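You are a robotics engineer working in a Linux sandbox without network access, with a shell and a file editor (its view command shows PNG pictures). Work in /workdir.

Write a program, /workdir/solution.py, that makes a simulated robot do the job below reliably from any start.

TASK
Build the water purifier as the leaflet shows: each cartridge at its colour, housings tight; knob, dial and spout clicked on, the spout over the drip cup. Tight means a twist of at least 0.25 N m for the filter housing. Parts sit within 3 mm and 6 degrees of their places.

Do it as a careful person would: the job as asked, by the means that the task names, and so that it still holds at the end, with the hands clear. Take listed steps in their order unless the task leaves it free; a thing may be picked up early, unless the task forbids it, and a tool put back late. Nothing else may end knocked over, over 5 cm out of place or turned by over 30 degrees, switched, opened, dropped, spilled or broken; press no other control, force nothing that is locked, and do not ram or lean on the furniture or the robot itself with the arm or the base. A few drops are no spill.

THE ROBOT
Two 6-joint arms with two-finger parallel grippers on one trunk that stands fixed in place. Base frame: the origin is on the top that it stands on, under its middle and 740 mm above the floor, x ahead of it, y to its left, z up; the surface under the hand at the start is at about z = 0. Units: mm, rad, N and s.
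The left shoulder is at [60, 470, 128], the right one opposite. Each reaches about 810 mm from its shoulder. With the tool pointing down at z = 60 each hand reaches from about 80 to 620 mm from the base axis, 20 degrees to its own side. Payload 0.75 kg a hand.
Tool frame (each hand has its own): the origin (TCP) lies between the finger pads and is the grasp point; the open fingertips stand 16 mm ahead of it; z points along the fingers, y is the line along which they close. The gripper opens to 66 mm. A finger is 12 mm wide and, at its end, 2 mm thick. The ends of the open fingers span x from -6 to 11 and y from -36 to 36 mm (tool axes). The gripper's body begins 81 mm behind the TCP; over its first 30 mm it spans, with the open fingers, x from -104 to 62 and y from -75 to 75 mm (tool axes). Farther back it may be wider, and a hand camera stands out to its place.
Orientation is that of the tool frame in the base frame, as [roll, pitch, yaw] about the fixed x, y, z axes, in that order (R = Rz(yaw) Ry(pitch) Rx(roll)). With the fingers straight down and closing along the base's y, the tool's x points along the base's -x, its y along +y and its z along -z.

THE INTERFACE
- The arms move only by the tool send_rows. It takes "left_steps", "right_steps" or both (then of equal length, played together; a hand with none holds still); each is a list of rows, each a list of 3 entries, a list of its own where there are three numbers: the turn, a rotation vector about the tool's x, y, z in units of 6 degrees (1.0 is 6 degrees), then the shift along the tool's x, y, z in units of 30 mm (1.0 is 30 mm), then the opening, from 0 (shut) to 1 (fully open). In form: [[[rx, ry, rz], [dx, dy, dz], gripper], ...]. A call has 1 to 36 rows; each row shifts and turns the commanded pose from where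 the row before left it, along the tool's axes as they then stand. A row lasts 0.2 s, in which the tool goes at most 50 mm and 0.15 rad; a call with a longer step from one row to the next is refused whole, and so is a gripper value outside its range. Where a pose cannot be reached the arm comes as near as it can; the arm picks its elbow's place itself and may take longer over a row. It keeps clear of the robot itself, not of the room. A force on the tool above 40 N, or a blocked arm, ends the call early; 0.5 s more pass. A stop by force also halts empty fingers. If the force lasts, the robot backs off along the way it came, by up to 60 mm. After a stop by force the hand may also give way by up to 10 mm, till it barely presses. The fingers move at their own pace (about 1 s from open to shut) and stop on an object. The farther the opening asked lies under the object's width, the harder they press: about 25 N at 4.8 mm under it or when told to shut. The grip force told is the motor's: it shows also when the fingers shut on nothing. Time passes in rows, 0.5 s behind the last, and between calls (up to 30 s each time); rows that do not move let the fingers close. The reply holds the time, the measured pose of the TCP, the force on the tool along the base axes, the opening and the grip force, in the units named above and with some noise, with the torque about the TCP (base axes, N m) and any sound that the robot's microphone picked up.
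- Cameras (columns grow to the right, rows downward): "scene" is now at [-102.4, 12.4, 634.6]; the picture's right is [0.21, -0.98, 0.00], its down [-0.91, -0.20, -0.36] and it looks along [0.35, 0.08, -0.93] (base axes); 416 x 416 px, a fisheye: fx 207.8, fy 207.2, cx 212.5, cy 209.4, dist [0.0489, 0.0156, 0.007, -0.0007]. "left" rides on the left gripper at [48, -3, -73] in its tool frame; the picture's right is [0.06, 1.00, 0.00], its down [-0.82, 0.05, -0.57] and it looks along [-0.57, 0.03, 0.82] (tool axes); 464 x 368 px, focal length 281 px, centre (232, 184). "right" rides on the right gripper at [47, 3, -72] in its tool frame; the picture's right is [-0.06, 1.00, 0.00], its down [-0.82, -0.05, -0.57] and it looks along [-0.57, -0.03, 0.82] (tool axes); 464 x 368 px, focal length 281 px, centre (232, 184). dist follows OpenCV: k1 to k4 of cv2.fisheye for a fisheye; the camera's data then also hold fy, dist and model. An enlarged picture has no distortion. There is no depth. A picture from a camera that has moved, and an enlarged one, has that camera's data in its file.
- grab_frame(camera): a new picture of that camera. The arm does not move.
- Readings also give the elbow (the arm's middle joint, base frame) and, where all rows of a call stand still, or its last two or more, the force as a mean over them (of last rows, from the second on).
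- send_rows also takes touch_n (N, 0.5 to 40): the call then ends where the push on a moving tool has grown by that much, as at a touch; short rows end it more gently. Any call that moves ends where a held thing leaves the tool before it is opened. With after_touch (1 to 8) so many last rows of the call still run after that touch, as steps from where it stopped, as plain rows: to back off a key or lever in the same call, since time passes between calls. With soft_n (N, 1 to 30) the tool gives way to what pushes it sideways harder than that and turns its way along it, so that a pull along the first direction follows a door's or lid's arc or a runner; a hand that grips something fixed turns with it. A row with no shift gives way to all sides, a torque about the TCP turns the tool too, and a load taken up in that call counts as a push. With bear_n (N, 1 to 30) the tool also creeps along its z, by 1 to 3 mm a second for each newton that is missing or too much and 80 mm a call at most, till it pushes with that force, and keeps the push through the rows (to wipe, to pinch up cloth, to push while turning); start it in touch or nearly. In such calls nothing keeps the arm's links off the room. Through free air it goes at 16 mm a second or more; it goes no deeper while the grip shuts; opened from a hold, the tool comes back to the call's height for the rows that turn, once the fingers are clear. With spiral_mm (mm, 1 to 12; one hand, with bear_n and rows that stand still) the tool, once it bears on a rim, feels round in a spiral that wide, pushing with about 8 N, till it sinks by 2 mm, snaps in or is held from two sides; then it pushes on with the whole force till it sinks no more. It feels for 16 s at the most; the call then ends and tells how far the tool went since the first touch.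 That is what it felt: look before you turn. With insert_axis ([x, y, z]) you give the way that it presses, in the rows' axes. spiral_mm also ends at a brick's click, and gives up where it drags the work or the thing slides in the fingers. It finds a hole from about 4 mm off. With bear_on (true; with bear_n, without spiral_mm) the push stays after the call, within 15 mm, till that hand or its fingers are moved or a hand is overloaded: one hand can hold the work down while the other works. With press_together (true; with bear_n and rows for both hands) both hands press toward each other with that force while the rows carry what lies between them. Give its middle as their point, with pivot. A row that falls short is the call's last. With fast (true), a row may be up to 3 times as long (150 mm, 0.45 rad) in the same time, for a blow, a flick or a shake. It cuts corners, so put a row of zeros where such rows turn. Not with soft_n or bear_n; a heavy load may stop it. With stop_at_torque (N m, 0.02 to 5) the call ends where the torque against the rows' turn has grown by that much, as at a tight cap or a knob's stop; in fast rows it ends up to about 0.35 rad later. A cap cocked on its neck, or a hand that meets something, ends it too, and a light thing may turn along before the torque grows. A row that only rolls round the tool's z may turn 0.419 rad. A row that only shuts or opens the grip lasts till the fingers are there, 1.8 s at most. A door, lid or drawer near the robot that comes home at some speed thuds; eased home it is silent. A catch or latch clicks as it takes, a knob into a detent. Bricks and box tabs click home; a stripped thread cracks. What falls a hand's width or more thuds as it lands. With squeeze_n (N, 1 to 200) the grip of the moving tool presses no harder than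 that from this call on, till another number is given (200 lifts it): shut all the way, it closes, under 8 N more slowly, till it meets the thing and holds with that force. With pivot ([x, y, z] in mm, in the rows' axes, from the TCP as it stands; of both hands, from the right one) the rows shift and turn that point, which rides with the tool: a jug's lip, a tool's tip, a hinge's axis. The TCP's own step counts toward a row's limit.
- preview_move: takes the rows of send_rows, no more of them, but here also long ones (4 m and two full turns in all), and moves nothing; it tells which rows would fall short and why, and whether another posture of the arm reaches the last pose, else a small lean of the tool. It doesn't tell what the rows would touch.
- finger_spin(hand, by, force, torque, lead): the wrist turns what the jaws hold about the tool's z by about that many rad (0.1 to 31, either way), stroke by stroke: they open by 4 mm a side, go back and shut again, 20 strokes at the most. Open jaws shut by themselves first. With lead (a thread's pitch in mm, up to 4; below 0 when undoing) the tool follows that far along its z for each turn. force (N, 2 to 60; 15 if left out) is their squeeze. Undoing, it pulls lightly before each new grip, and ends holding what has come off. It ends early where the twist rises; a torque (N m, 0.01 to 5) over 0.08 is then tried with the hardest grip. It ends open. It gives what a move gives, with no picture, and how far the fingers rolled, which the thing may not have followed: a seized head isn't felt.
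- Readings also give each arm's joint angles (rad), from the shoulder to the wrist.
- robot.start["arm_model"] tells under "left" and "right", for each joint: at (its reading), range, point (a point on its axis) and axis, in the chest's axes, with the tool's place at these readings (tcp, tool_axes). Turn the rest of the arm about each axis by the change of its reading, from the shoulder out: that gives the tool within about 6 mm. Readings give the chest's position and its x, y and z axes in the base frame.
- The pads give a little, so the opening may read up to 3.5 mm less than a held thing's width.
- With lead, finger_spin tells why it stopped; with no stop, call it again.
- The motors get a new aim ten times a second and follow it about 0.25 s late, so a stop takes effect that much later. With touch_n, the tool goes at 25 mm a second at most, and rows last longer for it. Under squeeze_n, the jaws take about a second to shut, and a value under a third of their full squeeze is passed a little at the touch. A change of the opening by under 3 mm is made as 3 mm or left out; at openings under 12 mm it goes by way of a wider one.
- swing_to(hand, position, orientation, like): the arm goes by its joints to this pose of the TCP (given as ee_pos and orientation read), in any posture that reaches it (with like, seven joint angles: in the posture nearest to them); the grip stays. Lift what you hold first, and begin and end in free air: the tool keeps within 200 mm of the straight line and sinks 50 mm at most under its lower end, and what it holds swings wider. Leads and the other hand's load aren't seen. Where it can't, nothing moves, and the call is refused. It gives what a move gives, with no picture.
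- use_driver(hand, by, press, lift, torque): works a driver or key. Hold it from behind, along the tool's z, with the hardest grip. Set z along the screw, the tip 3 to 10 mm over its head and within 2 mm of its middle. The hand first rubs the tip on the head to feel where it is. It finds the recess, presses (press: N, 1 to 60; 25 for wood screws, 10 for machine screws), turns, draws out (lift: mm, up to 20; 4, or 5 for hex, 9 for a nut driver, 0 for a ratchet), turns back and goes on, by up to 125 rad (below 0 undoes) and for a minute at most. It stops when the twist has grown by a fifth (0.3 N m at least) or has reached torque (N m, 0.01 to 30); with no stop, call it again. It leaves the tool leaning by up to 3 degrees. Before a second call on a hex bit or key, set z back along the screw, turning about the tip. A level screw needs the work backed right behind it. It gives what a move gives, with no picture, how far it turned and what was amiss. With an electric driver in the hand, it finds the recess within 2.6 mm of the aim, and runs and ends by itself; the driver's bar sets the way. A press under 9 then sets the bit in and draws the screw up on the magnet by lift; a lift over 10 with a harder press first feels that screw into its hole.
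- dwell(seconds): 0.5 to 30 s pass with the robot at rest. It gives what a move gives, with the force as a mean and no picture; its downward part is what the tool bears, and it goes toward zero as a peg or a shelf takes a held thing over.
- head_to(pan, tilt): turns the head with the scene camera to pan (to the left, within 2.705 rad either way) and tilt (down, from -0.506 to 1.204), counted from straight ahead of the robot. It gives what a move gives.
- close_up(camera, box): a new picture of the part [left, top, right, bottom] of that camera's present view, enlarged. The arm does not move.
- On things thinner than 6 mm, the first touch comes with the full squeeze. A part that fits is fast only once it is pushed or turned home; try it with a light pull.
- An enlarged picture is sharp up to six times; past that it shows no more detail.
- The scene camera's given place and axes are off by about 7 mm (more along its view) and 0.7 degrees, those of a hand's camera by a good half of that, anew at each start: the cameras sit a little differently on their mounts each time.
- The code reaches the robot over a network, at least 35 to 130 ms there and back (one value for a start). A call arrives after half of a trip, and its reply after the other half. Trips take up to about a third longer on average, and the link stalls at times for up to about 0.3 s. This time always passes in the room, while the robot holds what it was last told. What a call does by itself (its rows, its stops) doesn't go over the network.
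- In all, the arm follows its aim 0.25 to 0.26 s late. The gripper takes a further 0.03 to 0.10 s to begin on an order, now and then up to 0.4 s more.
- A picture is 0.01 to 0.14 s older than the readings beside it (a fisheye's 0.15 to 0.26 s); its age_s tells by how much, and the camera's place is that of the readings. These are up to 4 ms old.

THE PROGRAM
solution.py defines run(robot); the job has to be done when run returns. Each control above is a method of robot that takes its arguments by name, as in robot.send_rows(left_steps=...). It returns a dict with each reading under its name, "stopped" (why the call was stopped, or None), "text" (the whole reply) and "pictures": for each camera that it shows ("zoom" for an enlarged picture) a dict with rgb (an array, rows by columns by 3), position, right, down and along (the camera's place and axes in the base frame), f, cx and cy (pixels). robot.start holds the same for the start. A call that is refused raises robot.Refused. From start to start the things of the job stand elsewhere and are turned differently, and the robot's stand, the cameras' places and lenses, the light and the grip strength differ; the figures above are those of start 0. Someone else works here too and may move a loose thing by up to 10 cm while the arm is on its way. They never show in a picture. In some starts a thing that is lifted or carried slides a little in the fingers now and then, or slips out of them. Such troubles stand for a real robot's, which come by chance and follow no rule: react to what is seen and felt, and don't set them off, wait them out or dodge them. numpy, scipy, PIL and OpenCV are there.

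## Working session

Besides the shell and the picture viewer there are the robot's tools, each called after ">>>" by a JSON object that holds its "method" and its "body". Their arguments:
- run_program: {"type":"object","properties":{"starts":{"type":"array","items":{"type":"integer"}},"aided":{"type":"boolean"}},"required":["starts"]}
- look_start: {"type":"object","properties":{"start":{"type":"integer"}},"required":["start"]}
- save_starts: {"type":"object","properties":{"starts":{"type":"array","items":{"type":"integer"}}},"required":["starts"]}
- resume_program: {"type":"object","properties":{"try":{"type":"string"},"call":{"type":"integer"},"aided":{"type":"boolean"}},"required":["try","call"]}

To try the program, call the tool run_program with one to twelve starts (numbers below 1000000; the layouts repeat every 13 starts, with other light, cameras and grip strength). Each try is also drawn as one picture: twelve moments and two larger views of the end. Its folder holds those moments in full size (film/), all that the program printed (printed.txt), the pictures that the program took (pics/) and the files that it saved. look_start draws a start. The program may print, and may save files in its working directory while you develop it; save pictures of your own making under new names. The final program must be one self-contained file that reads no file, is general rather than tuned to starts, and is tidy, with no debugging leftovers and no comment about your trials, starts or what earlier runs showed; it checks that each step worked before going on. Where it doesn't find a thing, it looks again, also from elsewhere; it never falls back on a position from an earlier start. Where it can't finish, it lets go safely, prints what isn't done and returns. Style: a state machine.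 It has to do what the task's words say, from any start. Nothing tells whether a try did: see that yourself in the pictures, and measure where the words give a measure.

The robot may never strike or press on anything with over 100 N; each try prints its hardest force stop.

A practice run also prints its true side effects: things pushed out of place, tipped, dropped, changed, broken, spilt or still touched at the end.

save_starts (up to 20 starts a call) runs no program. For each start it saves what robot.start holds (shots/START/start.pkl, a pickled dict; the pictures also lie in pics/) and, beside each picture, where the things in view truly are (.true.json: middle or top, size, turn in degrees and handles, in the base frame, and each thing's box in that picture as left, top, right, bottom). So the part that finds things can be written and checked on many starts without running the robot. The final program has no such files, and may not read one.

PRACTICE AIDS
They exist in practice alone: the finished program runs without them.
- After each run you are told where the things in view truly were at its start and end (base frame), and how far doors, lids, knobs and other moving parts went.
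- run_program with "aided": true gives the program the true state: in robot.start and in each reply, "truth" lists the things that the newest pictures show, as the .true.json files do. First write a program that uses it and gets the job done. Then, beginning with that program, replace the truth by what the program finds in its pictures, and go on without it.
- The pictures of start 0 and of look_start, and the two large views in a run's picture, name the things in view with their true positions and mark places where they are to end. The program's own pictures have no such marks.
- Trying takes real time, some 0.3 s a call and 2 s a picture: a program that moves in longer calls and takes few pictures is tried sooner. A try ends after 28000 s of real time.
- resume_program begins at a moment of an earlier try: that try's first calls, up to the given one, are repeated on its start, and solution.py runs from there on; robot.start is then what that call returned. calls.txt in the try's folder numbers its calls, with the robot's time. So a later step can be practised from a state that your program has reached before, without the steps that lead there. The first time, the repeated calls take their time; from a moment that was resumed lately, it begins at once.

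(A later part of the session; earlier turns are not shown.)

```bash
cd /workdir; cat dev/src/40_arm.py
```

```text
# -------------------------------------------------------------------- arms

UPPER_ARM, ELBOW_BEND = np.hypot(300, 59.55), np.arctan2(59.55, 300)
FOREARM, HAND = 300.0, 199.7
FULL_OPENING = 66.0
WAIST_LIMIT = 1.37  # about here the shoulder meets the trunk
TOOL_IN_LINK = np.array([[0.0, 0, 1], [0, 1, 0], [-1, 0, 0]])
POINTING_DOWN = np.diag([-1.0, 1, -1])
PINCH = np.array([3.0, 0.0, 16.0])  # the middle between the fingertips, in the tool's frame
TIP_POINTS, FINGER_POINTS = 24, 84  # so many of the hand's points lie on the fingertips and on the fingers
# By how much (rad) each joint stays behind its aim.
SAG, SAG_PER_MM = np.array([0, 4, -10, 0, 0, 0]) / 1000, np.array([0, -5e-5, 0, 0, 0, 0])
FRICTION = np.array([4.6, 10, 7, 3, 3, 4]) / 1000
STIFFNESS = np.array([43, 265, 227, 78, 37, 10.4]) * 1000  # of the joints, in N mm / rad


class Trouble(Exception):
    """A step did not work; the state machine decides what to try next."""


def tool_axes(bearing, lean):
    """Fingers level with each other, pointing down and leaning toward the bearing."""
    return turn(2, bearing) @ turn(1, -np.asarray(lean, float)) @ POINTING_DOWN


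def hand_points(opening):
    """Points on the hand's surface in the tool's frame; the fingers come first."""
    fingers = []
    for z, back, front, inner, outer in ((16, -2, 8.5, 0, 2), (6, -6, 11, 0.5, 6.5), (-6, -10, 14, 1, 11),
                                         (-20, -15, 18, 2, 16), (-34, -21, 22, 3, 21), (-48, -26, 27, 3, 24),
                                         (-64, -22, 22, 3, 24)):
        fingers += [(x, side * (opening / 2 + y), z) for side in (-1, 1) for x in (back, (back + front) / 2, front)
                    for y in (inner, outer)]
    bar = grid((-21, 1, 23), np.linspace(-75, 75, 9), (-72, -102))
    camera = grid((26, 42, 62), (-9, 9), (-71, -92))
    block = [(x, y, z) for x, z in ((-36, -80), (-62, -103), (-78, -96), (-95, -89), (-113, -118), (-72, -137))
             for y in (-22, 0, 22)]
    wrist = [(33 * np.cos(a), 33 * np.sin(a), z) for z in (-125, -160, -195, -225) for a in np.arange(6) * 60 * DEG]
    return np.concatenate([fingers, bar, camera, block, wrist])


class Arm:
    """One arm with its camera. Joints and poses are the true ones unless named as read or aimed."""

    def __init__(self, rig, side):
        self.rig, self.side = rig, side
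        start = rig.reading
        model = start["arm_model"][side]
        self.sign = np.sign(model["axis"][0][2])
        self.shoulder = self.told_shoulder = np.add(model["point"][1], start["chest position"])
        self.limits = np.delete(model["range"], 2, 0)
        self.limits[0] = np.clip(self.limits[0], -2.0, WAIST_LIMIT)
        self.offsets = np.zeros(6)
        picture = start["pictures"][side]
        self.told_mount = inverse(self.read_pose) @ camera_pose(picture)
        self.mount = self.told_mount
        self.focal = picture["f"]
        self.size = np.array(picture["rgb"].shape[1::-1])
        self.jaw = 1.0
        self.aim = self.read_joints
        self.aim_known = False
        self.drift, self.friction = np.zeros(6), FRICTION

    # kinematics

    def links(self, q):
        """The elbow, the wrist and the tool's pose."""
        q = np.moveaxis(np.asarray(q, float), -1, 0)
        waist = turn(2, self.sign * q[0])
        elbow = self.shoulder + (waist @ turn(1, q[1] + ELBOW_BEND))[..., 2] * UPPER_ARM
        forearm = waist @ turn(1, q[1] + q[2] - np.pi / 2)
        wrist = elbow + forearm[..., 0] * FOREARM
        hand = forearm @ turn(0, self.sign * q[3]) @ turn(1, q[4]) @ turn(0, self.sign * q[5])
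        return elbow, wrist, pose_of(hand @ TOOL_IN_LINK, wrist + hand[..., 0] * HAND)

    def forward(self, q):
        return self.links(q)[2]

    def told(self, q):
        """The tool's pose as the robot reckons it from read joints."""
        return shifted(self.forward(q), self.told_shoulder - self.shoulder)

    def solve(self, pose):
        """Joints for tool poses, and how much room (rad) they leave to every limit; below 0: out of reach."""
        d = pose[..., :3, 3] - pose[..., :3, 2] * HAND - self.shoulder
        reach = np.linalg.norm(d, axis=-1)
        waist = np.arctan2(d[..., 1], d[..., 0])
        raised = np.arccos(np.clip((UPPER_ARM ** 2 + reach ** 2 - FOREARM ** 2) / (2 * UPPER_ARM * reach), -1, 1))
        bent = np.arccos(np.clip((reach ** 2 - UPPER_ARM ** 2 - FOREARM ** 2) / (2 * UPPER_ARM * FOREARM), -1, 1))
        shoulder = np.arctan2(np.hypot(d[..., 0], d[..., 1]), d[..., 2]) - raised - ELBOW_BEND
        elbow = bent + ELBOW_BEND
        forearm = turn(2, waist) @ turn(1, shoulder + elbow - np.pi / 2)
        m = np.swapaxes(forearm, -1, -2) @ pose[..., :3, :3] @ TOOL_IN_LINK.T
        q = np.stack([self.sign * waist, shoulder, elbow, self.sign * np.arctan2(m[..., 1, 0], -m[..., 2, 0]),
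                      np.arccos(np.clip(m[..., 0, 0], -1, 1)), self.sign * np.arctan2(m[..., 0, 1], m[..., 0, 2])], -1)
        read = q - self.offsets
        room = np.minimum(read - self.limits[:, 0], self.limits[:, 1] - read).min(-1) - 0.04
        return q, np.min([room, bent - 0.2, np.minimum(q, read)[..., 4] - 0.2, 2.4 - np.abs(q[..., 3])], 0)

    def joint_step(self, q, pose, target):
        """The small change of joints that moves the tool from the pose to the target."""
        scale = np.array([150, 150, 150, 1, 1, 1])
        here = self.forward(q)
        slopes = np.stack([step_between(here, t) for t in self.forward(q + 1e-5 * np.eye(6))], 1) * 1e5
        slopes *= scale[:, None]
        return np.linalg.solve(slopes.T @ slopes + 100 * np.eye(6), slopes.T @ (step_between(pose, target) * scale))

    def levers(self, q, point):
        """How far a point of the tool moves with each joint (3 x 6, mm / rad)."""
        return ((self.forward(q + 1e-5 * np.eye(6)) - self.forward(q))[:, :3] @ np.r_[point, 1]).T * 1e5

    def pushing(self, pose, force):
        """The joints to aim at for the fingertips to push with a force, if something holds them at the pose."""
        q = self.solve(pose)[0]
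        return q + force @ self.levers(q, PINCH) / STIFFNESS

    def outline(self):
        """Sets of points whose hulls hold the arm."""
        elbow, wrist, tool = self.links(self.joints)
        cube = grid(*[(-42, 42)] * 3)
        hand = Fingers(self.opening).hulls() + [hand_points(self.opening)[FINGER_POINTS:]]
        return [np.vstack([self.shoulder + cube, elbow + cube]), np.vstack([elbow + cube, wrist + cube])] + [
            carry(tool, points) for points in hand]

    def solids(self):
        elbow, wrist, tool = self.links(self.joints)
        side = self.opening / 2
        hand = [box((-113, -75, -137), (62, 75, -70)), box((-27, -side - 50, -70), (27, side + 50, -25)),
                box((-15, -side - 16, -25), (18, side + 16, 16)), cylinder(42, -HAND - 40, -100)]
        return [rod(self.shoulder, elbow, 48), rod(elbow, wrist, 42)] + [solid.placed(tool) for solid in hand]

    # readings

    def reads(self, name):
        return self.rig.reading[f"{self.side}_{name}"]

    @property
    def read_pose(self):
        return pose_of(Rotation.from_euler("xyz", self.reads("orientation")).as_matrix(), self.reads("ee_pos"))

    @property
    def read_joints(self):
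        q = np.delete(self.reads("joint angles"), 2)
        return q + self.joint_step(q, self.told(q), self.read_pose)

    @property
    def joints(self):
        return self.read_joints + self.offsets

    @property
    def pose(self):
        return self.forward(self.joints)

    @property
    def opening(self):
        return self.reads("grip_width")

    # motion

    def lag(self, q, way):
        """How far the aim must lead joints that move in the given ways, against weight and friction."""
        lever = np.linalg.norm(self.links(q)[1][:2] - self.shoulder[:2])
        return SAG + lever * SAG_PER_MM + self.friction * way + self.drift

    def send(self, rows, **options):
        """Plays rows. Returns why they were stopped, or None."""
        self.rig.take(self.rig.robot.send_rows(**{f"{self.side}_steps": rows}, **options))
        reply = self.rig.reading
        return reply["stopped"] or ("out of reach" if "out of reach" in reply["text"] else None)

    def rest(self):
        """Aims the joints afresh at where they stand, after a call that left the aim unknown."""
        self.aim = self.read_joints
        aim = self.aim + self.lag(self.aim, 0)
        pose = self.told(aim)
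        try:
            self.rig.take(self.rig.robot.swing_to(
                hand=self.side, position=pose[:3, 3].tolist(), like=np.insert(aim, 2, 0).tolist(),
                orientation=Rotation.from_matrix(pose[:3, :3]).as_euler("xyz").tolist()))
            self.aim, self.aim_known = aim, True
        except self.rig.robot.Refused:
            self.aim_known = False

    def press(self, force, seconds=1.6, **options):
        """Bears straight down."""
        rows = [[[0, 0, 0], [0, 0, 0], self.jaw]] * int(seconds / 0.2)
        stopped = self.send(rows, bear_n=force, insert_axis=(-UP @ self.pose[:3, :3]).tolist(), **options)
        self.rest()
        return stopped

    def follow(self, path, free=True, relax=True, **options):
        """Plays a path of joints, one row each, and takes the aim's lead back at its end if it is to relax.
        A move through free air also tells how the aim has drifted. Returns why it was stopped, or None."""
        start = last = self.read_joints
        way, aims = np.zeros(6), [self.aim]
        for i, q in enumerate(np.asarray(path) - self.offsets):
            moves = np.abs(q - last) > 7e-4
            way, last = np.where(moves, np.sign(q - last), way), np.where(moves, q, last)
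            self.drift = self.drift * (0.87 if i else 1)
            aims.append(last + self.lag(last, way))
        if relax:
            aims += [aims[-1]] * 2 + [last + self.lag(last, 0)]
        rows = []
        poses = self.forward(aims)
        for before, after in zip(poses, poses[1:]):
            step = step_between(np.eye(4), inverse(before) @ after)
            parts = int(max(np.linalg.norm(step[:3]) / 0.145, np.linalg.norm(step[3:]) / 48)) + 1
            for i in range(parts):
                shift = rotation(-step[:3] * i / parts) @ step[3:] / parts
                rows.append([(step[:3] / parts / (6 * DEG)).tolist(), (shift / 30).tolist(), self.jaw])
        for some in np.array_split(np.arange(len(rows)), -(-len(rows) // 36)):
            stopped = self.send([rows[i] for i in some], **options)
            if stopped:
                self.rest()
                return stopped
        self.aim = aims[-1]
        note(self, last, way)  #dev
        if free:
            now = self.read_joints
            went = np.where(way != 0, way, np.sign(now - start) * (np.abs(now - start) > 0.0015))
            miss = np.clip(last - now + self.friction * (way - went) / 2, -0.012, 0.012)
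            self.drift = self.drift + 0.7 * miss * np.abs(went)
            self.friction = np.clip(self.friction + 0.04 * miss * way, 0.6 * FRICTION, 1.4 * FRICTION)
        return None

    def line(self, target, speed):
        """Joints along the straight way to a tool pose, a row's travel apart."""
        start = self.pose
        step = step_between(start, target)
        count = int(max(np.linalg.norm(step[3:]) / (speed * 0.2), np.linalg.norm(step[:3]) / 0.08)) + 1
        path, room = self.solve(nudged(start, np.arange(1, count + 1)[:, None] / count * step))
        if room.min() < -0.17 or np.abs(np.diff([self.joints, *path], axis=0)).max() > 0.8:
            raise Trouble("a straight move leaves the arm's reach")
        return path

    def glide(self, target, speed=80, **options):
        stopped = self.follow(self.line(target, speed), **options)
        if stopped:
            raise Trouble(f"the {self.side} arm was stopped: {stopped}")

    def settle(self, target, within, point=PINCH, upright=1.0, tries=8):
        """Works against the joints' friction till a point of the tool is where the target has it.
        upright tells how much a miss in height counts."""
        for _ in range(tries + 1):
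            q = self.joints
            miss = carry(target, point) - carry(self.pose, point)
            askew = np.linalg.norm(step_between(self.pose, target)[:3]) > 0.015
            if np.linalg.norm(miss * (1, 1, upright)) < within and not askew or _ == tries:
                return np.linalg.norm(miss)
            step = self.joint_step(q, self.pose, target)
            if not askew:
                slopes = self.levers(q, point).T[:3]
                step = np.r_[np.linalg.solve(slopes @ slopes.T + 400 * np.eye(3), slopes @ miss), 0, 0, 0]
                step[np.abs(step) < 8e-4] = 0
            stopped = self.follow([q + step], relax=False)
            if stopped:
                raise Trouble(f"the {self.side} arm was stopped: {stopped}")

    def travel(self, corners):
        """Runs through a list of joints, easing in and out."""
        corners = np.array(corners)
        dense = np.concatenate([np.linspace(a, b, 25, endpoint=False) for a, b in zip(corners, corners[1:])]
                               + [corners[-1:]])
        poses = self.forward(dense)
        shift = np.linalg.norm(np.diff(poses[:, :3, 3], axis=0), axis=1) / 42
        spin = Rotation.from_matrix(np.swapaxes(poses[:-1, :3, :3], 1, 2) @ poses[1:, :3, :3]).magnitude() / 0.13
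        clock = np.r_[0, np.cumsum(np.max([shift, spin, np.abs(np.diff(dense, axis=0)).max(1) / 0.17], 0))]
        pace = np.ones(int(clock[-1]) + 3)
        pace[[0, -1]], pace[[1, -2]] = 0.3, np.minimum(pace[[1, -2]], 0.7)
        ticks = np.cumsum(pace) / pace.sum() * clock[-1]
        stopped = self.follow(np.stack([np.interp(ticks, clock, joint) for joint in dense.T], 1))
        if stopped:
            raise Trouble(f"the {self.side} arm was stopped: {stopped}")

    def set_jaw(self, opening, squeeze=200):
        self.jaw = float(np.clip(opening / FULL_OPENING, 0, 1))
        self.send([[[0, 0, 0], [0, 0, 0], self.jaw]], squeeze_n=squeeze)

    # pictures

    def look(self, around=None, zoom=1.0):
        """A picture of the hand camera with the fingers masked; enlarged around a point if asked."""
        if around is None or zoom <= 1:
            picture = self.rig.robot.grab_frame(camera=self.side)["pictures"][self.side]
        else:
            c = carry(inverse(self.pose @ self.mount), around)
            half = self.size / 2 / zoom
            middle = np.clip(self.size / 2 + self.focal * c[:2] / max(c[2], 1), half, self.size - half)
            window = np.round(np.r_[middle - half, middle + half]).astype(int).tolist()
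            picture = self.rig.robot.close_up(camera=self.side, box=window)["pictures"]["zoom"]
        read = camera_pose(picture) @ inverse(self.told_mount)
        self.rig.take({f"{self.side}_ee_pos": read[:3, 3],
                       f"{self.side}_orientation": Rotation.from_matrix(read[:3, :3]).as_euler("xyz")})
        pose = self.pose
        view = View(picture["rgb"], picture["f"], (picture["cx"], picture["cy"]), pose @ self.mount)
        for hull in Fingers(self.opening).hulls():
            view.cover(carry(pose, hull), 3 + view.f / 140)
        return view

    def close_look(self, middle, size):
        """A wide picture, and an enlarged one of a thing unless it fills the wide one."""
        zoom = min(0.95 * np.linalg.norm(middle - carry(self.pose, self.mount[:3, 3])) / size, 4)
        return [self.look()] + ([self.look(middle, zoom)] if zoom > 1.3 else [])


def camera_pose(picture):
    axes = np.stack([picture["right"], picture["down"], picture["along"]], 1)
    return pose_of(Rotation.from_matrix(axes).as_matrix(), picture["position"])


class Rig:
    """The robot and its newest readings."""

    def __init__(self, robot):
        self.robot = robot
        self.reading = dict(robot.start)
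        self.sounds = []
        self.arms = [Arm(self, side) for side in ("left", "right")]

    def take(self, reply):
        self.reading.update(reply)
        for line in reply.get("text", "").splitlines():
            if line.startswith("heard:"):
                self.sounds += line[6:].replace(",", " ").split()
```

```bash
cd /workdir; cat dev/src/50_planning.py dev/src/55_bench.py
```

```text
# ---------------------------------------------------------------- planning

BACK_OFF = 60.0  # along the fingers, before a grasp and after a release
HOVER = 10.0  # under a part that waits over its place
LIFT = 25.0  # off the table
HOOK_TILT = 7 * DEG


def clearance(points, solids, limit=26.0):
    """The least distance of each set of points (..., n, 3) from the solids, up to the limit."""
    flat = points.reshape(-1, 3)
    least = np.full(len(flat), float(limit))
    x, y, z = np.ascontiguousarray(flat.T, np.float32)
    for solid in solids:
        reach = np.abs(solid.pose[:3, :3]) @ np.r_[solid.half[:1], solid.half[-2:]] + limit
        low, high = np.float32([solid.pose[:3, 3] - reach, solid.pose[:3, 3] + reach])
        near = np.flatnonzero((z < high[2]) & (x > low[0]) & (x < high[0]) & (y > low[1]) & (y < high[1]))
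        if len(near):
            least[near] = np.minimum(least[near], solid.distance(flat[near]))
    return least.reshape(points.shape[:-1]).min(-1)


def surface_points(shape):
    """Points over the outside of a shape's cylinders."""
    points = []
    for solid in shape.solids:
        radius, half = solid.half
        rings = grid(np.arange(10) * 36 * DEG, np.linspace(-half, half, 2 + int(half / 10)))
        points.append(carry(solid.pose, np.c_[radius * np.cos(rings[:, 0]), radius * np.sin(rings[:, 0]), rings[:, 1]]))
    return np.concatenate(points)


def spread_over(poses, points):
    return points @ np.swapaxes(poses[..., :3, :3], -1, -2) + poses[..., None, :3, 3]


def arm_clearance(arm, q, points, solids, limit=26.0):
    """Room of the hand's points and of the arm's links from the solids and the table."""
    elbow, wrist, tool = arm.links(q)
    hand = spread_over(tool, points)
    links = elbow[..., None, :] + np.linspace(0, 1, 8)[:, None] * (wrist - elbow)[..., None, :]
    return np.min([clearance(hand, solids, limit), hand[..., 2].min(-1), clearance(links, solids, limit + 38) - 38], 0)


def plan_path(arm, goal, points, solids, margin=35.0):
    """Corners of a way through joint space that keeps a margin, except near its own ends."""
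    start = arm.joints
    ends = np.array([start, goal])
    end_room = arm_clearance(arm, ends, points, solids, margin + 5)
    end_points = spread_over(arm.forward(ends), points[::12])
    random = np.random.default_rng(0)

    def is_free(a, b):
        q = np.linspace(a, b, 3 + int(np.abs(b - a) @ (45, 45, 30, 16, 16, 9)))
        spots = spread_over(arm.forward(q), points[::12])
        gone = np.linalg.norm(spots[:, None] - end_points, axis=-1).max(-1)
        needed = np.minimum(margin, (end_room - 3 + 0.25 * np.maximum(gone - 20, 0)).min(1))
        return np.all(arm_clearance(arm, q, points, solids, margin + 5) >= needed)

    def raised(q, up, back):
        pose = arm.forward(q)
        inward = unit((arm.shoulder - pose[:3, 3]) * (1, 1, 0))
        lifted, room = arm.solve(shifted(pose, up * UP + back * inward))
        return lifted if room > 0 and np.abs(lifted - q).max() < 1.2 else q - np.array([0, up / 520, 0, 0, 0, 0])

    if is_free(start, goal):
        return [start, goal]
    lifts = [(0, 0), (50, 0), (100, 0), (100, 50), (160, 0), (170, 70), (240, 50), (300, 100)]
    exits = [[(up, q) for up, back in lifts for q in [raised(end, up, back)] if not up or is_free(end, q)]
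             for end in ends]
    for _, a, b in sorted(((i + j, a, b) for i, a in exits[0] for j, b in exits[1]), key=lambda way: way[0]):
        if is_free(a, b):
            return [start, a, b, goal]
    trees = [[[end, q] for _, q in found] for end, found in zip(ends, exits)]
    for attempt in range(500):
        grown, other = trees[attempt % 2], trees[1 - attempt % 2]
        branch = grown[random.integers(len(grown))]
        q = branch[-1] + random.normal((0, -0.1, 0, 0, 0, 0), (0.15, 0.15, 0.2, 0.2, 0.25, 0.4))
        if arm.solve(arm.forward(q))[1] < 0 or q[4] < 0.2 or not is_free(branch[-1], q):
            continue
        grown.append(branch + [q])
        for far in sorted(other, key=lambda way: way[-1][1])[:2]:
            if is_free(q, far[-1]):
                way = grown[-1] + far[::-1]
                return way[::-1] if attempt % 2 else way
    if margin > 12:
        return plan_path(arm, goal, points, solids, margin / 2)
    raise Trouble("no free way for the arm")


def spread_for(kind, letting_go=False):
    """The opening with which the fingers come to a part or leave it."""
    return min(kind.width + (10 if kind.wall or letting_go else 20), FULL_OPENING)


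def pinches(kind, hold):
    """Tool poses in a part's own frame for one way to take it, and their leans."""
    slim = hold.past == 0
    leans = np.array([0, 8, 16, 24, 31, 37, 43, 48] + ([] if slim else [56, 65, 75, 85, 95])) * DEG
    bearings, leans, aside, rolls = grid(np.arange(hold.sides) * 2 * np.pi / hold.sides, np.r_[leans, -leans[1:]],
                                         np.unique([-kind.wall, kind.wall]), span(0.41 * bool(hold.out), 0.2)).T
    axes = turn(0, rolls) @ tool_axes(bearings, leans)
    pads = PINCH - hold.past * UP + slim * 2.75 * np.sign(leans)[:, None] * X_AXIS + aside[:, None] * Y_AXIS
    heights = hold.height + slim * 2.5 * np.abs(np.sin(leans))
    return pose_of(axes, heights[:, None] * UP + hold.out * X_AXIS - (axes @ pads[..., None])[..., 0]), np.abs(leans)


@cache
def grasps_of(kind):
    """The tool poses in a part's own frame that keep the hand clear of the part, what each costs,
    and what more it costs to push with it."""
    found, solids = [], kind.shape.solids
    for hold in kind.holds:
        grasps, leans = pinches(kind, hold)
        fits = clearance(spread_over(grasps, hand_points(kind.width)[FINGER_POINTS:]), solids) > 8
        if kind is SWAN_NECK:
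            for distance in np.arange(0, BACK_OFF, 8):
                fits &= clearance(spread_over(backed(grasps, distance), hand_points(spread_for(kind))), solids) > 6
            flat = np.abs(grasps[:, 0, 1]) < 0.01
            for opening in (kind.width, kind.width + 12):
                fits &= flat | (clearance(spread_over(grasps, hand_points(opening)), solids[2:]) > 8)
        costs = hold.cost + (3.0 if kind.wall else 0.6) * leans[fits]
        found.append((grasps[fits], costs, np.full(len(costs), hold.out / 50)))
    return [np.concatenate(column) for column in zip(*found)]


def backed(tool, distance=BACK_OFF):
    return shifted(tool, -distance * tool[..., :3, 2])


def stance_quality(arm, tools, rise, opening, solids):
    """How well the arm can stand at tool poses, come to them along the fingers and rise from
    them: from 0 to 2, or minus infinity if it cannot."""
    ways = np.stack([tools, backed(tools), shifted(tools, rise * UP), backed(tools, BACK_OFF / 2),
                     shifted(tools, rise / 2 * UP)], 1)
    q, room = arm.solve(ways)
    room = room.min(1)
    able = (room > 0) & (np.ptp(q, axis=1).max(1) < 1.0)
    quality = np.full(len(tools), -np.inf)
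    if able.any():
        points = hand_points(opening)
        tips = spread_over(shifted(tools[able], 6 * UP), points[:TIP_POINTS])
        tips = np.minimum(clearance(tips, solids), tips[..., 2].min(-1))
        rest = arm_clearance(arm, q[able], points[TIP_POINTS:], solids).min(1)
        twist = np.abs(q[able, 0, 3]) * 0.15 + np.abs(q[able, 0, 5]) * 0.05 + np.abs(tools[able, 2, 1])
        quality[able] = np.where((tips > 4) & (rest > 5),
                                 np.minimum(room[able] / 0.3, 1) ** 0.5 + np.minimum(rest / 25, 1) - twist, -np.inf)
    return quality


def hooked(grasps, tilt):
    """Grasps of a ring, turned about its held wall so that its free side dips."""
    wall = (grasps @ np.r_[PINCH, 1])[..., :3] * (1, 1, 0)
    axes = rotation(np.cross(unit(wall), UP) * tilt)
    return pose_of(axes, wall - (axes @ wall[..., None])[..., 0]) @ grasps


# ------------------------------------------------------------------- bench

SPIN_STEP = 7.5 * DEG  # between the tool's poses along a screwing stroke
PITCH = 4.0
LOOSE = 62.0  # the opening at which the fingers go back round a housing
DETOUR = 0.4  # the merit that a stop on the way costs


def alike(shape, pose):
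    """The poses that look the same and do as well as this one."""
    if shape in (RING, CARTRIDGE):
        return [pose, pose @ pose_of(turn(0, np.pi), UP * shape.height)][:1 if pose[2, 2] > 0.9 else 2]
    return [pose]


@dataclass
class Move:
    """One carrying of a part: the hand, the tool's poses at both ends, and where the part goes."""
    arm: Arm
    take: np.ndarray
    put: np.ndarray
    merit: float
    goal: np.ndarray = None
    final: bool = False


class Bench:
    """What is known of the table and of the things on it."""

    def __init__(self, arms, base):
        self.arms, self.base = arms, base
        self.parts = leaflet_steps()
        self.stands = {}  # the poses of the rings' board and of the spout's block
        self.fixtures = [box((-150, -50, 0), (25, 50, 700)), cylinder(62, 0, 20)]
        self.fixtures += [cylinder(118, 0, 20, arm.told_shoulder[:2]) for arm in arms]
        self.fixtures += [cylinder(70, 0, 160, arm.told_shoulder[:2]) for arm in arms]

    def solids(self, *without):
        solids = [solid.placed(pose) for shape, pose in [(BASE, self.base), *self.stands.items()]
                  for solid in shape.solids]
        return solids + self.fixtures + [solid for part in self.parts
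                                         if part.pose is not None and part not in without for solid in part.solids]

    def floor(self, spots):
        """The height of the top on which a thing would lie at each of the spots."""
        heights = np.zeros(len(spots))
        for shape, pose, height in ((BASE, self.base, DECK), (RING_BOARD, self.stands.get(RING_BOARD), RIBS)):
            if pose is not None:
                heights[(np.abs((spots - pose[:2, 3]) @ pose[:2, :2]) < shape.half).all(1)] = height
        return heights

    def move_base(self, base):
        for part in self.parts:
            if part.home:
                part.pose = base @ inverse(self.base) @ part.pose
        self.base = base

    def entry(self, part, pose):
        """How far a part at this pose has to rise to come off what it sits on."""
        seats = [(self.base @ other.seat)[:3, 3] - pose[:3, 3] for other in self.parts if other.kind is part.kind]
        heights = [seat[2] + part.kind.entry for seat in seats if np.linalg.norm(seat[:2]) < 12]
        if part.kind is SWAN_NECK and pose[2, 2] > 0.9:
            heights.append(PEG_TOP - pose[2, 3])
        return max(heights + [0.0])

    def supply(self, part):
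        """The loose parts whose places are known and that would do for this one; itself if it blocks its seat."""
        if part.pose is not None and self.entry(part, part.pose):
            return [part]
        return [other for other in self.parts if other.kind is part.kind and other.colour is part.colour
                and not other.home and other.pose is not None]

    def stances(self, arm, part, pose, grasps, letting_go):
        """For each grasp of a part at a pose: the best tool pose and its quality."""
        entry, spins = self.entry(part, pose), np.eye(4)[None]
        if part.kind.shape.round:
            spins = pose_of(turn(2, np.arctan2(pose[2, 1], pose[2, 0]) + np.arange(0, 360, 6) * DEG))
        ways = [grasps, hooked(grasps, HOOK_TILT)] if part.kind.wall and entry else [grasps]
        tools = pose @ spins @ np.array(ways)[:, :, None]
        quality = stance_quality(arm, tools.reshape(-1, 4, 4), max(entry + HOVER, LIFT),
                                 spread_for(part.kind, letting_go), self.solids(part)).reshape(tools.shape[:3]).min(0)
        return tools[0, np.arange(len(grasps)), quality.argmax(1)], quality.max(1)

    def options(self, part, pose, letting_go=False):
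        return [self.stances(arm, part, pose, grasps_of(part.kind)[0], letting_go) for arm in self.arms]

    def best_move(self, kind, takes, puts):
        moves = []
        for arm, (take, a), (put, b) in zip(self.arms, takes, puts):
            merit = np.minimum(a, b) + 0.2 * np.maximum(a, b) - grasps_of(kind)[1]
            i = merit.argmax()
            moves.append(Move(arm, take[i], put[i], merit[i]))
        return max(moves, key=lambda move: move.merit)

    def free_spots(self, part):
        """Poses in which the part could stand on the table for a change of hand or of grasp."""
        spots = grid(np.arange(190, 520, 20.0), np.arange(-460, 461, 20.0))
        column = np.concatenate([np.repeat(spots[:, None], 2, 1), np.tile([[[5], [60]]], (len(spots), 1, 1))], -1)
        room = clearance(column, self.solids(part), 110) - part.kind.shape.radius
        chosen = []
        for i in np.argsort(np.abs(spots[:, 1]) / 8 - room):
            if room[i] > 22 and all(np.linalg.norm(spots[i] - other) > 75 for other in chosen):
                chosen.append(spots[i])
        turns = [0] if part.kind.shape.round else np.arange(0, 360, 60) * DEG
        return [pose_of(turn(2, angle), (*spot, 0)) for spot in chosen[:14] for angle in turns]

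    def stops(self, part):
        """Where a part can wait on its way. The spout cannot stand, but it can swivel loosely on its stub."""
        if part.kind is not SWAN_NECK:
            return self.free_spots(part)
        return [self.base @ part.seat @ pose_of(turn(2, angle * DEG), 3 * UP) for angle in range(-45, 226, 15)]

    def plan(self, part):
        """The next carrying of a part: to its seat if a hand can do that well, else to a stop on the best way."""
        kind, seat = part.kind, self.base @ part.seat
        sources = [(other, pose, self.options(other, pose))
                   for other in self.supply(part) for pose in alike(kind.shape, other.pose)]
        puts = [[(tools, quality - grasps_of(kind)[2])
                 for tools, quality in self.options(part, shifted(seat, UP * kind.drop), True)]]
        goals, onward = [seat], np.array([np.inf])
        if max(self.best_move(kind, takes, puts[0]).merit for _, _, takes in sources) < 0.8:
            goals += self.stops(part)
            puts += [self.options(part, stop) for stop in goals[1:]]
            merits = np.array([[self.best_move(kind, a, b).merit for b in puts] for a in puts[1:]])
            onward = np.r_[np.inf, np.full(len(merits), -np.inf)]
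            for _ in range(3 * bool(len(merits))):
                onward[1:] = (np.minimum(merits, onward) - DETOUR * (np.arange(len(goals)) > 0)).max(1)
        ways = [(min(move.merit, onward[i]) - DETOUR * (i > 0), move, i, other, pose)
                for other, pose, takes in sources for i, there in enumerate(puts)
                for move in [self.best_move(kind, takes, there)]]
        merit, move, i, other, pose = max(ways, key=lambda way: way[0] + 0.01 * max(way[1].merit, -9))
        if merit == -np.inf:
            raise Trouble(f"no hand can bring the {part.name} to its place")
        other.pose, other.tumbled, part.tumbled = part.pose, part.tumbled, other.tumbled
        part.pose, move.goal, move.final = pose, goals[i], i == 0
        return move

    def adapt(self, move, part, grip):
        """Fits the end of a move to how the part sits in the fingers. Returns whether that can be done."""
        pose = shifted(move.goal, UP * part.kind.drop * move.final)
        (put,), (move.merit,) = self.stances(move.arm, part, pose, inverse(grip)[None], letting_go=True)
        if move.merit > -np.inf:
            move.put = put
        return move.merit > -np.inf or angle_between(move.put[:3, :3] @ grip[:3, 2], pose[:3, 2]) < 5 * DEG

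    def plan_rest(self, part, arm, grip):
        """A way to stand a part that a hand holds on the table."""
        moves = [Move(arm, arm.pose, arm.pose, 0.0, spot) for spot in self.stops(part)]
        moves = [move for move in moves if self.adapt(move, part, grip) and move.merit > -np.inf]
        if not moves:
            raise Trouble(f"there is no place to set the {part.name} down")
        return max(moves, key=lambda move: move.merit - np.linalg.norm(move.put[:3, 3] - arm.pose[:3, 3]) / 500)

    def plan_stroke(self, part):
        """The hand and the row of tool poses that turn a housing farthest, as upright as they can."""
        seat = self.base @ part.seat
        solids = self.solids(part)
        top = seat[:3, 3] + UP * (BOWL.drop + HOUSING.height)
        bearings = -np.arange(0, 4 * np.pi, SPIN_STEP)
        points = hand_points(LOOSE)
        ways = []
        for lean, depth in grid(np.array([0, 4, -4, 8, -8, 13, -13, 20, -20]) * DEG, (14, 26, 38, 50, 60)):
            tools = pose_of(tool_axes(bearings, lean), top - depth * UP)
            for arm in self.arms:
                q, room = arm.solve(tools)
                able = (room > 0) & (np.abs(q[:, 5] - arm.offsets[5]) < 2.9)
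                if not able.any():
                    continue
                able &= arm_clearance(arm, arm.solve(shifted(tools, -BOWL.drop * UP))[0], points, solids) > 5
                able &= clearance(spread_over(tools, points[FINGER_POINTS:]),
                                  [cylinder(27, 0, top[2], top[:2])]) > 7
                joined = able[:-1] & able[1:] & (np.abs(np.diff(q, axis=0)).max(1) < 0.4)
                enters = arm.solve(shifted(tools, UP * (depth + 25)))[1] > -0.1
                for first in np.flatnonzero(able[:len(tools) // 2]):
                    count = np.argmin(np.r_[joined[first:first + 36], False])
                    merit = np.log(count + 0.01) - 5 * abs(lean) - depth / 80 + min(room[first], 0.2)
                    ways.append((merit, arm, tools[first:first + count + 1]))
        merit, arm, stroke = max(ways, key=lambda way: way[0], default=(0, None, []))
        if len(stroke) < 5:
            raise Trouble(f"no hand can turn the {part.name}")
        return arm, stroke
```

```bash
cd /workdir; cat dev/src/60_survey.py; cat dev/t_spy.py; cat dev/build.py; cat dev/h1.py
```

```text
# ------------------------------------------------------------- head camera

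def fisheye_pixels(picture, points):
    c = carry(inverse(camera_pose(picture)), points)
    angle = np.arctan2(np.hypot(c[:, 0], c[:, 1]), c[:, 2])
    bent = angle * np.polyval([*picture["dist"][::-1], 1], angle ** 2)
    return (picture["cx"], picture["cy"]) + unit(c[:, :2]) * bent[:, None] * (picture["f"], picture["fy"])


class HeadCamera:
    """Joins enlarged pictures into one view that looks straight down from the head."""
    area = np.array([(-20.0, -720.0), (720.0, 660.0)])
    tile = 340.0

    def __init__(self, rig):
        self.rig = rig
        self.correction = np.eye(4)
        self.angles = self.wide = None

    def turn_to(self, pan, tilt):
        if (pan, tilt) != self.angles:
            self.rig.take(self.rig.robot.head_to(pan=pan, tilt=tilt))
            self.rig.take(self.rig.robot.dwell(seconds=0.5))
            self.angles, self.wide = (pan, tilt), self.rig.robot.grab_frame(camera="scene")["pictures"]["scene"]

    def look(self):
        low, high = self.area
        camera = camera_pose(self.wide) @ self.correction
        eye = camera[:3, 3]
        size = np.ceil(high - low).astype(int)[::-1]
        overhead = pose_of(np.array([[0, -1, 0], [-1, 0, 0], [0, 0, -1]]), eye)
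        centre = (high - eye[:2])[::-1]
        pixels = grid(np.arange(size[1]) + 0.5, np.arange(size[0]) + 0.5).reshape(size[1], size[0], 2)
        table = np.dstack([high - pixels, np.zeros(size[::-1])]).astype(np.float32)
        total, weights = np.zeros((size[1], size[0], 3), np.float32), np.zeros((size[1], size[0], 1), np.float32)
        counts = np.ceil((high - low) / (self.tile * 1.1)).astype(int)
        half = (high - low) / counts / 2
        middles = low + half * (1 + 2 * grid(*map(np.arange, counts)))
        for middle in middles[np.argsort(np.abs(middles[:, 1]) + 0.01 * middles[:, 0])]:
            corners = np.c_[middle + (half + 25) * grid((-1, 0, 1), (-1, 0, 1)), np.zeros(9)]
            outline = fisheye_pixels(self.wide, corners)
            side = min(np.ptp(outline, axis=0).max(), 300)
            corner = np.clip((outline.min(0) + outline.max(0) - side) / 2, 0, self.wide["rgb"].shape[0] - side)
            window = np.round(np.r_[corner, corner + side]).astype(int).tolist()
            picture = self.rig.robot.close_up(camera="scene", box=window)["pictures"]["zoom"]
            tile = View(picture["rgb"], picture["f"], (picture["cx"], picture["cy"]), camera)
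            spots = tile.project(table)[0].astype(np.float32)
            colours = cv2.remap(tile.rgb, spots - 0.5, None, cv2.INTER_CUBIC)
            border = np.minimum(spots, np.subtract(tile.rgb.shape[1::-1], spots)).min(-1, keepdims=True)
            weight = (np.clip(border - 3, 0, 60) ** 2).astype(np.float32)
            shared = (weight[..., 0] > 0) & (weights[..., 0] > 0)
            if shared.sum() > 500:
                colours *= np.median((total[shared] / weights[shared] + 1) / (colours[shared] + 1), axis=0)
            total += colours * weight
            weights += weight
        free = cv2.erode((weights[..., 0] > 0).astype(np.float32), np.ones((7, 7)))
        view = View(total / np.maximum(weights, 1e-6), eye[2], centre, overhead, free)
        for arm in self.rig.arms:
            for points in arm.outline():
                view.cover(points, 4)
        return view


def find_base(view):
    """The purifier's base in an overhead view, by its likeness to a white slab with labels and heads."""
    cell = 3.0
    grey = cv2.resize(view.rgb.min(2), None, fx=1 / cell, fy=1 / cell, interpolation=cv2.INTER_AREA)
    grey = cv2.copyMakeBorder(grey, 40, 40, 40, 40, cv2.BORDER_CONSTANT, value=float(np.median(grey)))
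    spots = -grid(span(62, 1), span(62, 1)) * cell * (1 - DECK / view.eye[2])
    found = []
    for yaw in np.arange(0, 360, 4) * DEG:
        p = spots @ turn(2, yaw)[:2, :2]
        shade = np.where((np.abs(p) < BASE.half).all(1), 1.0, 0.45)
        for head in BASE.heads:
            shade[np.linalg.norm(p - head[:2], axis=1) < 25] = 0.5
        for label in BASE.labels[1:]:
            shade[(np.abs(p - label[:2]) < (33, 8)).all(1)] = 0.2
        near = (np.abs(p) < np.add(BASE.half, 12)).all(1)
        pattern = ((shade - shade[near].mean()) * near).reshape(125, 125).astype(np.float32)
        likeness = cv2.matchTemplate(grey, pattern, cv2.TM_CCORR)
        row, column = np.unravel_index(likeness.argmax(), likeness.shape)
        ray = view.rays((np.array([column, row]) + 62.5 - 40) * cell)
        place = view.eye + ray * (DECK - view.eye[2]) / ray[2] - DECK * UP
        found.append((likeness.max(), pose_of(turn(2, yaw), place)))
    found.sort(key=lambda item: -item[0])
    fits = [fit_shape([view], BASE, pose, [0.015, 0.015, 0.1, 20, 20, 8], 9) for _, pose in found[:8]]
    return max(fits, key=lambda fit: fit.found * fit.visible)


def level(pose, height=0.0):
    return pose_of(turn(2, heading(pose)), (*pose[:2, 3], height))


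# ------------------------------------------------------------- calibration

class Calibration:
    """Finds the offsets of the joints and the cameras' true places from sightings of the
    purifier's base and of the fingers."""
    arm_spread = np.array([0.02, 0.006, 0.006, 0.06, 0.04, 0.06, 0.007, 0.007, 0.007, 4, 4, 6, 4, 2.5, 1.5])
    head_spread = np.array([0.012, 0.012, 0.012, 7, 7, 10])
    slack = np.array([0.003, 0.003, 0.003, 0.5, 0.5, 0.5])

    def __init__(self, arms, head, view, fit):
        self.arms, self.head = arms, head
        self.head_camera = camera_pose(head.wide)
        self.sightings = []
        self.first_base = self.base = level(fit.pose)
        self.state = np.zeros(39)
        self.add(None, None, self.head_camera @ head.correction, fit)

    def add(self, arm, joints, camera, fit):
        """Notes a fit: of the base, or of the fingers if an arm but no joints are given."""
        lever = np.eye(6)
        lever[3:, :3] = -np.cross(np.eye(3), fit.pose[:3, 3] - carry(camera, UP * 150))
        doubt = np.linalg.inv(fit.information / 4 + np.diag([1, 1, 1, 1e-4, 1e-4, 1e-4]))
        if joints is not None:
            doubt += lever @ np.diag(self.slack ** 2) @ lever.T
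        whiten = np.linalg.inv(np.linalg.cholesky(doubt))
        self.sightings.append((arm, joints, camera, fit.pose, whiten))

    def apply(self, state):
        for i, arm in enumerate(self.arms):
            x = state[15 * i:15 * i + 15] * self.arm_spread
            arm.offsets, arm.mount, arm.shoulder = x[:6], nudged(arm.told_mount, x[6:12]), arm.told_shoulder + x[12:]
        self.head.correction = inverse(self.head_camera) @ nudged(self.head_camera, state[30:36] * self.head_spread)
        self.base = nudged(self.first_base, np.r_[0, 0, state[36] * 0.1, state[37:] * 40, 0])

    def misses(self, state):
        self.apply(state)
        misses = [state]
        for arm, joints, camera, seen, whiten in self.sightings:
            if arm is None:
                relative = inverse(self.head_camera @ self.head.correction) @ self.base
            elif joints is None:
                relative = inverse(arm.mount)
            else:
                relative = inverse(arm.forward(joints + arm.offsets) @ arm.mount) @ self.base
            miss = whiten @ step_between(seen, camera @ relative)
            misses.append(miss / (1 + miss @ miss / 40) ** 0.3)
        return np.concatenate(misses)

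    def solve(self):
        self.state = least_squares(self.misses, self.state, max_nfev=12).x
        self.apply(self.state)

    def see_fingers(self, arm):
        picture = arm.rig.robot.grab_frame(camera=arm.side)["pictures"][arm.side]
        view = View(picture["rgb"], picture["f"], (picture["cx"], picture["cy"]), arm.mount)
        fingers = Fingers(arm.opening)
        guesses = pose_of(place=grid(span(14, 1.5), span(12, 1.5), span(18, 2)))
        fits = [fit_shape([view], fingers, pose, [0.007] * 3 + [6] * 3, 3, expected=np.eye(4))
                for pose in best_poses(view, fingers, guesses, 2.0, 3, 3)]
        fit = max(fits, key=lambda fit: fit.found)
        if fit.found > 0.7:
            self.add(arm, None, view.pose, fit)
        return fit.found > 0.7

    def see_base(self, arm, doubt):
        """Looks at the base from where the arm is; doubt is how far off (rad) the camera may point."""
        view = arm.look()
        turns = grid(span(doubt, 0.015), span(doubt, 0.015), span(doubt, 0.035)) @ view.pose[:3, :3].T
        about = pose_of(place=view.eye - 60 * view.pose[:3, 2])
        guesses = about @ pose_of(rotation(turns)) @ inverse(about) @ self.base
        fits = [fit_shape([view], BASE, pose, [0.1] * 3 + [20] * 3, 7)
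                for pose in best_poses(view, BASE, guesses, 2.0, 3, 6)]
        fit = max(fits, key=lambda fit: fit.found * fit.visible)
        good = fit.found > 0.6 and fit.visible > 0.25
        if good:
            self.add(arm, arm.read_joints, view.pose, fit)
            self.solve()
        return good


import pickle, time, sys, os, io, traceback
LOG=open('log.txt','w',buffering=1)
TXT=open('texts.txt','w',buffering=1)
SAGF=open('sag.txt','w',buffering=1)
np.set_printoptions(precision=2,suppress=True,linewidth=220)
def say(*a):
    print(*a,file=LOG); print('#',*a,file=TXT)
def note(arm,last,way):
    print(arm.side,arm.jaw,*np.round(np.r_[arm.aim,arm.read_joints,last,way,arm.drift,arm.friction,arm.reads('contact_force')],5),file=SAGF)
class Spy:
    def __init__(s,robot,n=0): s.r=robot; s.n=n; s.start=robot.start; s.Refused=robot.Refused; s.truth=robot.start.get('truth'); s.known={}
    def __getattr__(s,name):
        fn=getattr(s.r,name)
        def call(**kw):
            try: r=fn(**kw)
            except s.Refused as e:
                say('REFUSED',name,e); raise
            s.n+=1
            if r.get('truth'):
                s.truth=r['truth']
                for t in s.truth:
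                    if 'base' in t['name']: s.known['base']=t
            short={k:(len(v) if k.endswith('steps') else np.round(v,2).tolist() if isinstance(v,(list,float)) else v) for k,v in kw.items()}
            text=r['text'] if name not in('grab_frame','close_up') else ''
            keep=[l for l in text.split('\n') if not l.startswith(('left_','right_','chest','head pan','t:'))]
            print(s.n,name,short,r.get('t'),'|'.join(keep),file=TXT)
            if r.get('stopped') or 'heard:' in text or 'out of reach' in text: print('   !',s.n,r.get('stopped'),[l[:150] for l in keep if 'heard' in l or 'out of reach' in l],file=LOG)
            return r
        return call
SPY=[None]
def show(tag,view,items,scale=1.25):
    im=cv2.resize((255*(np.clip(view.rgb,0,255)/255)**.8).astype('u1'),None,fx=scale,fy=scale,interpolation=cv2.INTER_CUBIC)
    for shape,pose in items:
        e=shape.edges(carry(inverse(pose),view.eye)); P=carry(pose,e[:,:3]); u=view.project(P)[0]
        for a,w,ok in zip(u,e[:,9],view.shows(P)):
            if ok: cv2.circle(im,tuple(((a*scale-.5)*8).astype(int).tolist()),5,(255,0,0) if w>.9 else (0,255,0),-1,cv2.LINE_AA,3)
    cv2.imwrite('v%04d_%s.jpg'%(SPY[0].n,tag),im[...,::-1])
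    with open('w%04d_%s.pkl'%(SPY[0].n,tag),'wb') as f: pickle.dump((cv2.imencode('.png',view.rgb.clip(0,255).astype('u1'))[1],view.f,view.centre,view.pose,np.packbits(view.free>.5),SPY[0].truth),f)
def show_bench(scan):
    b=scan.bench
    show('bench',scan.view,[(BASE,b.base)]+list(b.stands.items())+[(p.kind.shape,p.pose) for p in b.parts if p.pose is not None and not p.home],1.0)
    bad=[(p.name,None if p.pose is None else versus(None,p.pose,p,b)) for p in b.parts if not p.home and (p.pose is None or SPY[0].truth and np.linalg.norm(versus(None,p.pose,p,b)[:3])>10)]
    if bad: say('BENCH off',bad)
def _shared():
    d={k:v for k,v in globals().items() if isinstance(v,(Kind,Lathe,SwanNeck,Slab,PurifierBase))}
    d.update({k:globals()[k] for k in 'WHITE PALE GREY BLACK BLUE CLEAR ORANGE WOOD CHROME'.split()}); return d
class _P(pickle.Pickler):
    def persistent_id(s,o):
        if isinstance(o,Spy): return 'robot'
        if isinstance(o,View): return 'view'
        if isinstance(o,(Kind,Lathe,SwanNeck,Slab,PurifierBase,tuple)):
            for k,v in s.shared.items():
                if v is o: return k
        if isinstance(o,type) and globals().get(o.__name__) is o and o.__module__==Job.__module__: return o.__name__
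class _U(pickle.Unpickler):
    def persistent_load(s,k): return SPY[0] if k=='robot' else None if k=='view' else globals()[k]
def save_state(job,state):
    r=job.rig.reading; job.rig.reading={k:v for k,v in r.items() if k not in('pictures','truth')}
    with open('s%04d_%s.pkl'%(SPY[0].n,state),'wb') as f: p=_P(f); p.shared=_shared(); p.dump((job,state,SPY[0].n))
    job.rig.reading=r
def upgrade(job):
    for a in job.rig.arms:
        if not hasattr(a,'drift'): a.drift,a.friction=np.zeros(6),FRICTION
def load_state(robot,path):
    SPY[0]=Spy(robot); job,state,n=_U(open(path,'rb')).load(); SPY[0].n=n; job.rig.take(robot.start); upgrade(job); return job,state
def true_pose(t):
    c=np.array(t['centre'],float); yaw=t['yaw']*DEG
    if 'swan' in t['name']:
        R=turn(2,yaw-np.pi/2)@turn(1,t['tilt']*DEG); return pose_of(R,c-R@[31,0,62.5])
    if t['tilt']>45:
        R=turn(2,yaw)@turn(1,t['tilt']*DEG); return pose_of(R,c-R[:,2]*t['size'][2]/2)
    return pose_of(turn(2,yaw),[*c[:2],t['foot_top_z'][0]])
def true_name(part): return {'spout':'swan-neck spout'}.get(part.name,part.name.rstrip(' 123'))
def versus(job,pose,part=None,bench=None):
    """own estimate of the middle minus the true one (in the calibrated frame), own tilt, true tilt"""
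    part=part or job.part; bench=bench or job.bench
    T=[t for t in SPY[0].truth or [] if t['name']==true_name(part)]
    if not T or 'base' not in SPY[0].known: return np.full(5,np.nan)
    fix=bench.base@inverse(true_pose(SPY[0].known['base']))
    mine=carry(pose,[31,0,62.5] if part.kind is SWAN_NECK else part.kind.shape.centre)
    t=min(T,key=lambda t:np.linalg.norm(carry(fix,t['centre'])-mine))
    return np.r_[mine-carry(fix,t['centre']),angle_between(pose[:3,2],UP)/DEG,t['tilt']].round(1)
def truth_of(name):
    T=SPY[0].truth or []; b=SPY[0].known.get('base')
    if not b: return ''
    B=inverse(true_pose(b))
    return ' ; '.join('%s z%s tilt %s yaw %d'%(carry(B,t['centre'])[:2].round(),t['foot_top_z'],t['tilt'],t['yaw']-b['yaw']) for t in T if name==t['name'] and np.all(np.abs(carry(B,t['centre'])[:2])<(170,80)))+' base %s %s'%(b['centre'],b['yaw'])
def drive(job,state,until=None):
    state=getattr(job,state); t0=time.time()
    while state:
        name=state.__name__
        if name not in('choose','screw','release'): save_state(job,name)
        if until and until(job,name): return
        if os.path.exists('/workdir/dev/STOP'): return
        say('--',SPY[0].n,name,round(job.rig.reading['t']),'real',round(time.time()-t0))
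        part=job.part
        try: state=state()
        except (Trouble,SPY[0].Refused) as e:
            say('TROUBLE',name,e); state=job.recover(e)
        except Exception:
            say('CRASH',traceback.format_exc()); raise
        if name in('inspect','leave_housing'): say('TRUTH',part.name,truth_of(true_name(part)))
def run(robot):
    SPY[0]=Spy(robot); job=Job(SPY[0]); k=int(os.getcwd().split('start')[-1])
    if 1000<=k<2000:
        drive(job,'orient',lambda job,name:name=='choose')
        for p in job.bench.parts[:13]:
            p.done=True
            if p.kind in(BOWL,DRIP_CUP): job.bench.fixtures.insert(0,cylinder(29,0,144 if p.kind is BOWL else 51,(job.bench.base@p.seat)[:2,3]))
        return drive(job,'choose')
    drive(job,'orient')
import glob,sys,re
src=''.join(open(f).read() for f in sorted(glob.glob('/workdir/dev/src/*.py')))
open('/workdir/dev/lib.py','w').write(src+'\ndef say(*a): print(*a)\ndef show(*a): pass\ndef note(*a): pass\ndef versus(*a): pass\ndef show_bench(*a): pass\n')
if sys.argv[1:]==['final']:
    src=''.join(l for l in src.splitlines(True) if not l.rstrip().endswith('#dev'))
    open('/workdir/solution.py','w').write(src.rstrip()+'\n')
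elif len(sys.argv)>1:
    open('/workdir/solution.py','w').write(src.rstrip()+'\n'+''.join('\n\n'+open(f).read() for f in sys.argv[1:]))
from lib import *
import pickle,glob,re,sys,os
np.set_printoptions(precision=2,suppress=True,linewidth=200)
src=open('t_spy.py').read()
exec(src[src.index('def _shared'):src.index('def save_state')]); exec(src[src.index('def true_pose'):src.index('def versus')])
SPY=[None]; Spy=type('Spy',(),{})
class U(_U):
    def find_class(s,m,n): return globals()[n] if n in globals() and not m.startswith(('numpy','scipy')) else super().find_class(m,n)
from wv import wview
def state(f): return U(open(f,'rb')).load()
def cases(pattern,name):
    for d in sorted(glob.glob('/workdir/runs/'+pattern)):
        S=sorted(glob.glob(d+'/s[0-9]*.pkl'),key=os.path.getmtime); N=[int(f.split('/')[-1][1:5]) for f in S]; base=None
        for w in sorted(glob.glob(d+'/w[0-9]*.pkl')):
            n=int(w.split('/')[-1][1:5]); T=pickle.load(open(w,'rb'))[-1] or []
            base=next((t for t in T if 'base' in t['name']),base)
            if 'bench' in w: continue
            f=[s for s,k in zip(S,N) if k<n][-1]; job=state(f)[0]
            if job.part is None or not job.part.name.startswith(name): continue
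            fix=job.bench.base@inverse(true_pose(base)); view=wview(w)[0]
            near=job.part.pose if job.grip is None else view.pose@inverse(job.arm.mount)@job.grip
            ts=[t for t in T if t['name']==true_name(job.part)]
            if not ts or near is None: continue
            t=min(ts,key=lambda t:np.linalg.norm(carry(fix,t['centre'])-near[:3,3]))
            yield w,job,view,t,fix,near
def draw(view,items,scale=1.0,gain=1.0):
    im=view.rgb; im=(im-im.mean())*gain+im.mean()+15
    im=cv2.resize(im.clip(0,255).astype('u1'),None,fx=scale,fy=scale,interpolation=cv2.INTER_CUBIC)
    for shape,pose in items:
        e=shape.edges(carry(inverse(pose),view.eye))[::2]; P=carry(pose,e[:,:3]); u=view.project(P)[0]
        for a,w,ok in zip(u,e[:,9],view.shows(P)):
            if ok: cv2.circle(im,tuple(((a*scale-.5)*8).astype(int).tolist()),6,(255,0,0) if w>.9 else (0,255,0),-1,cv2.LINE_AA,3)
    return im
def sheet(ims,cols):
    ims=ims+[ims[0]*0]*(-len(ims)%cols); cv2.imwrite('/tmp/a.png',np.vstack([np.hstack(ims[i:i+cols]) for i in range(0,len(ims),cols)])[...,::-1])
if __name__=='__main__':
    C=[c for c in cases('029*','filter') if 'base' not in c[0]]
    print(len(C))
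    ims=[]
    for w,job,view,t,fix,near in C[::len(C)//12][:12]:
        print(w[14:],t['tilt'],t['centre']); ims.append(draw(view,[],0.8,2.0))
    sheet(ims,4)
```

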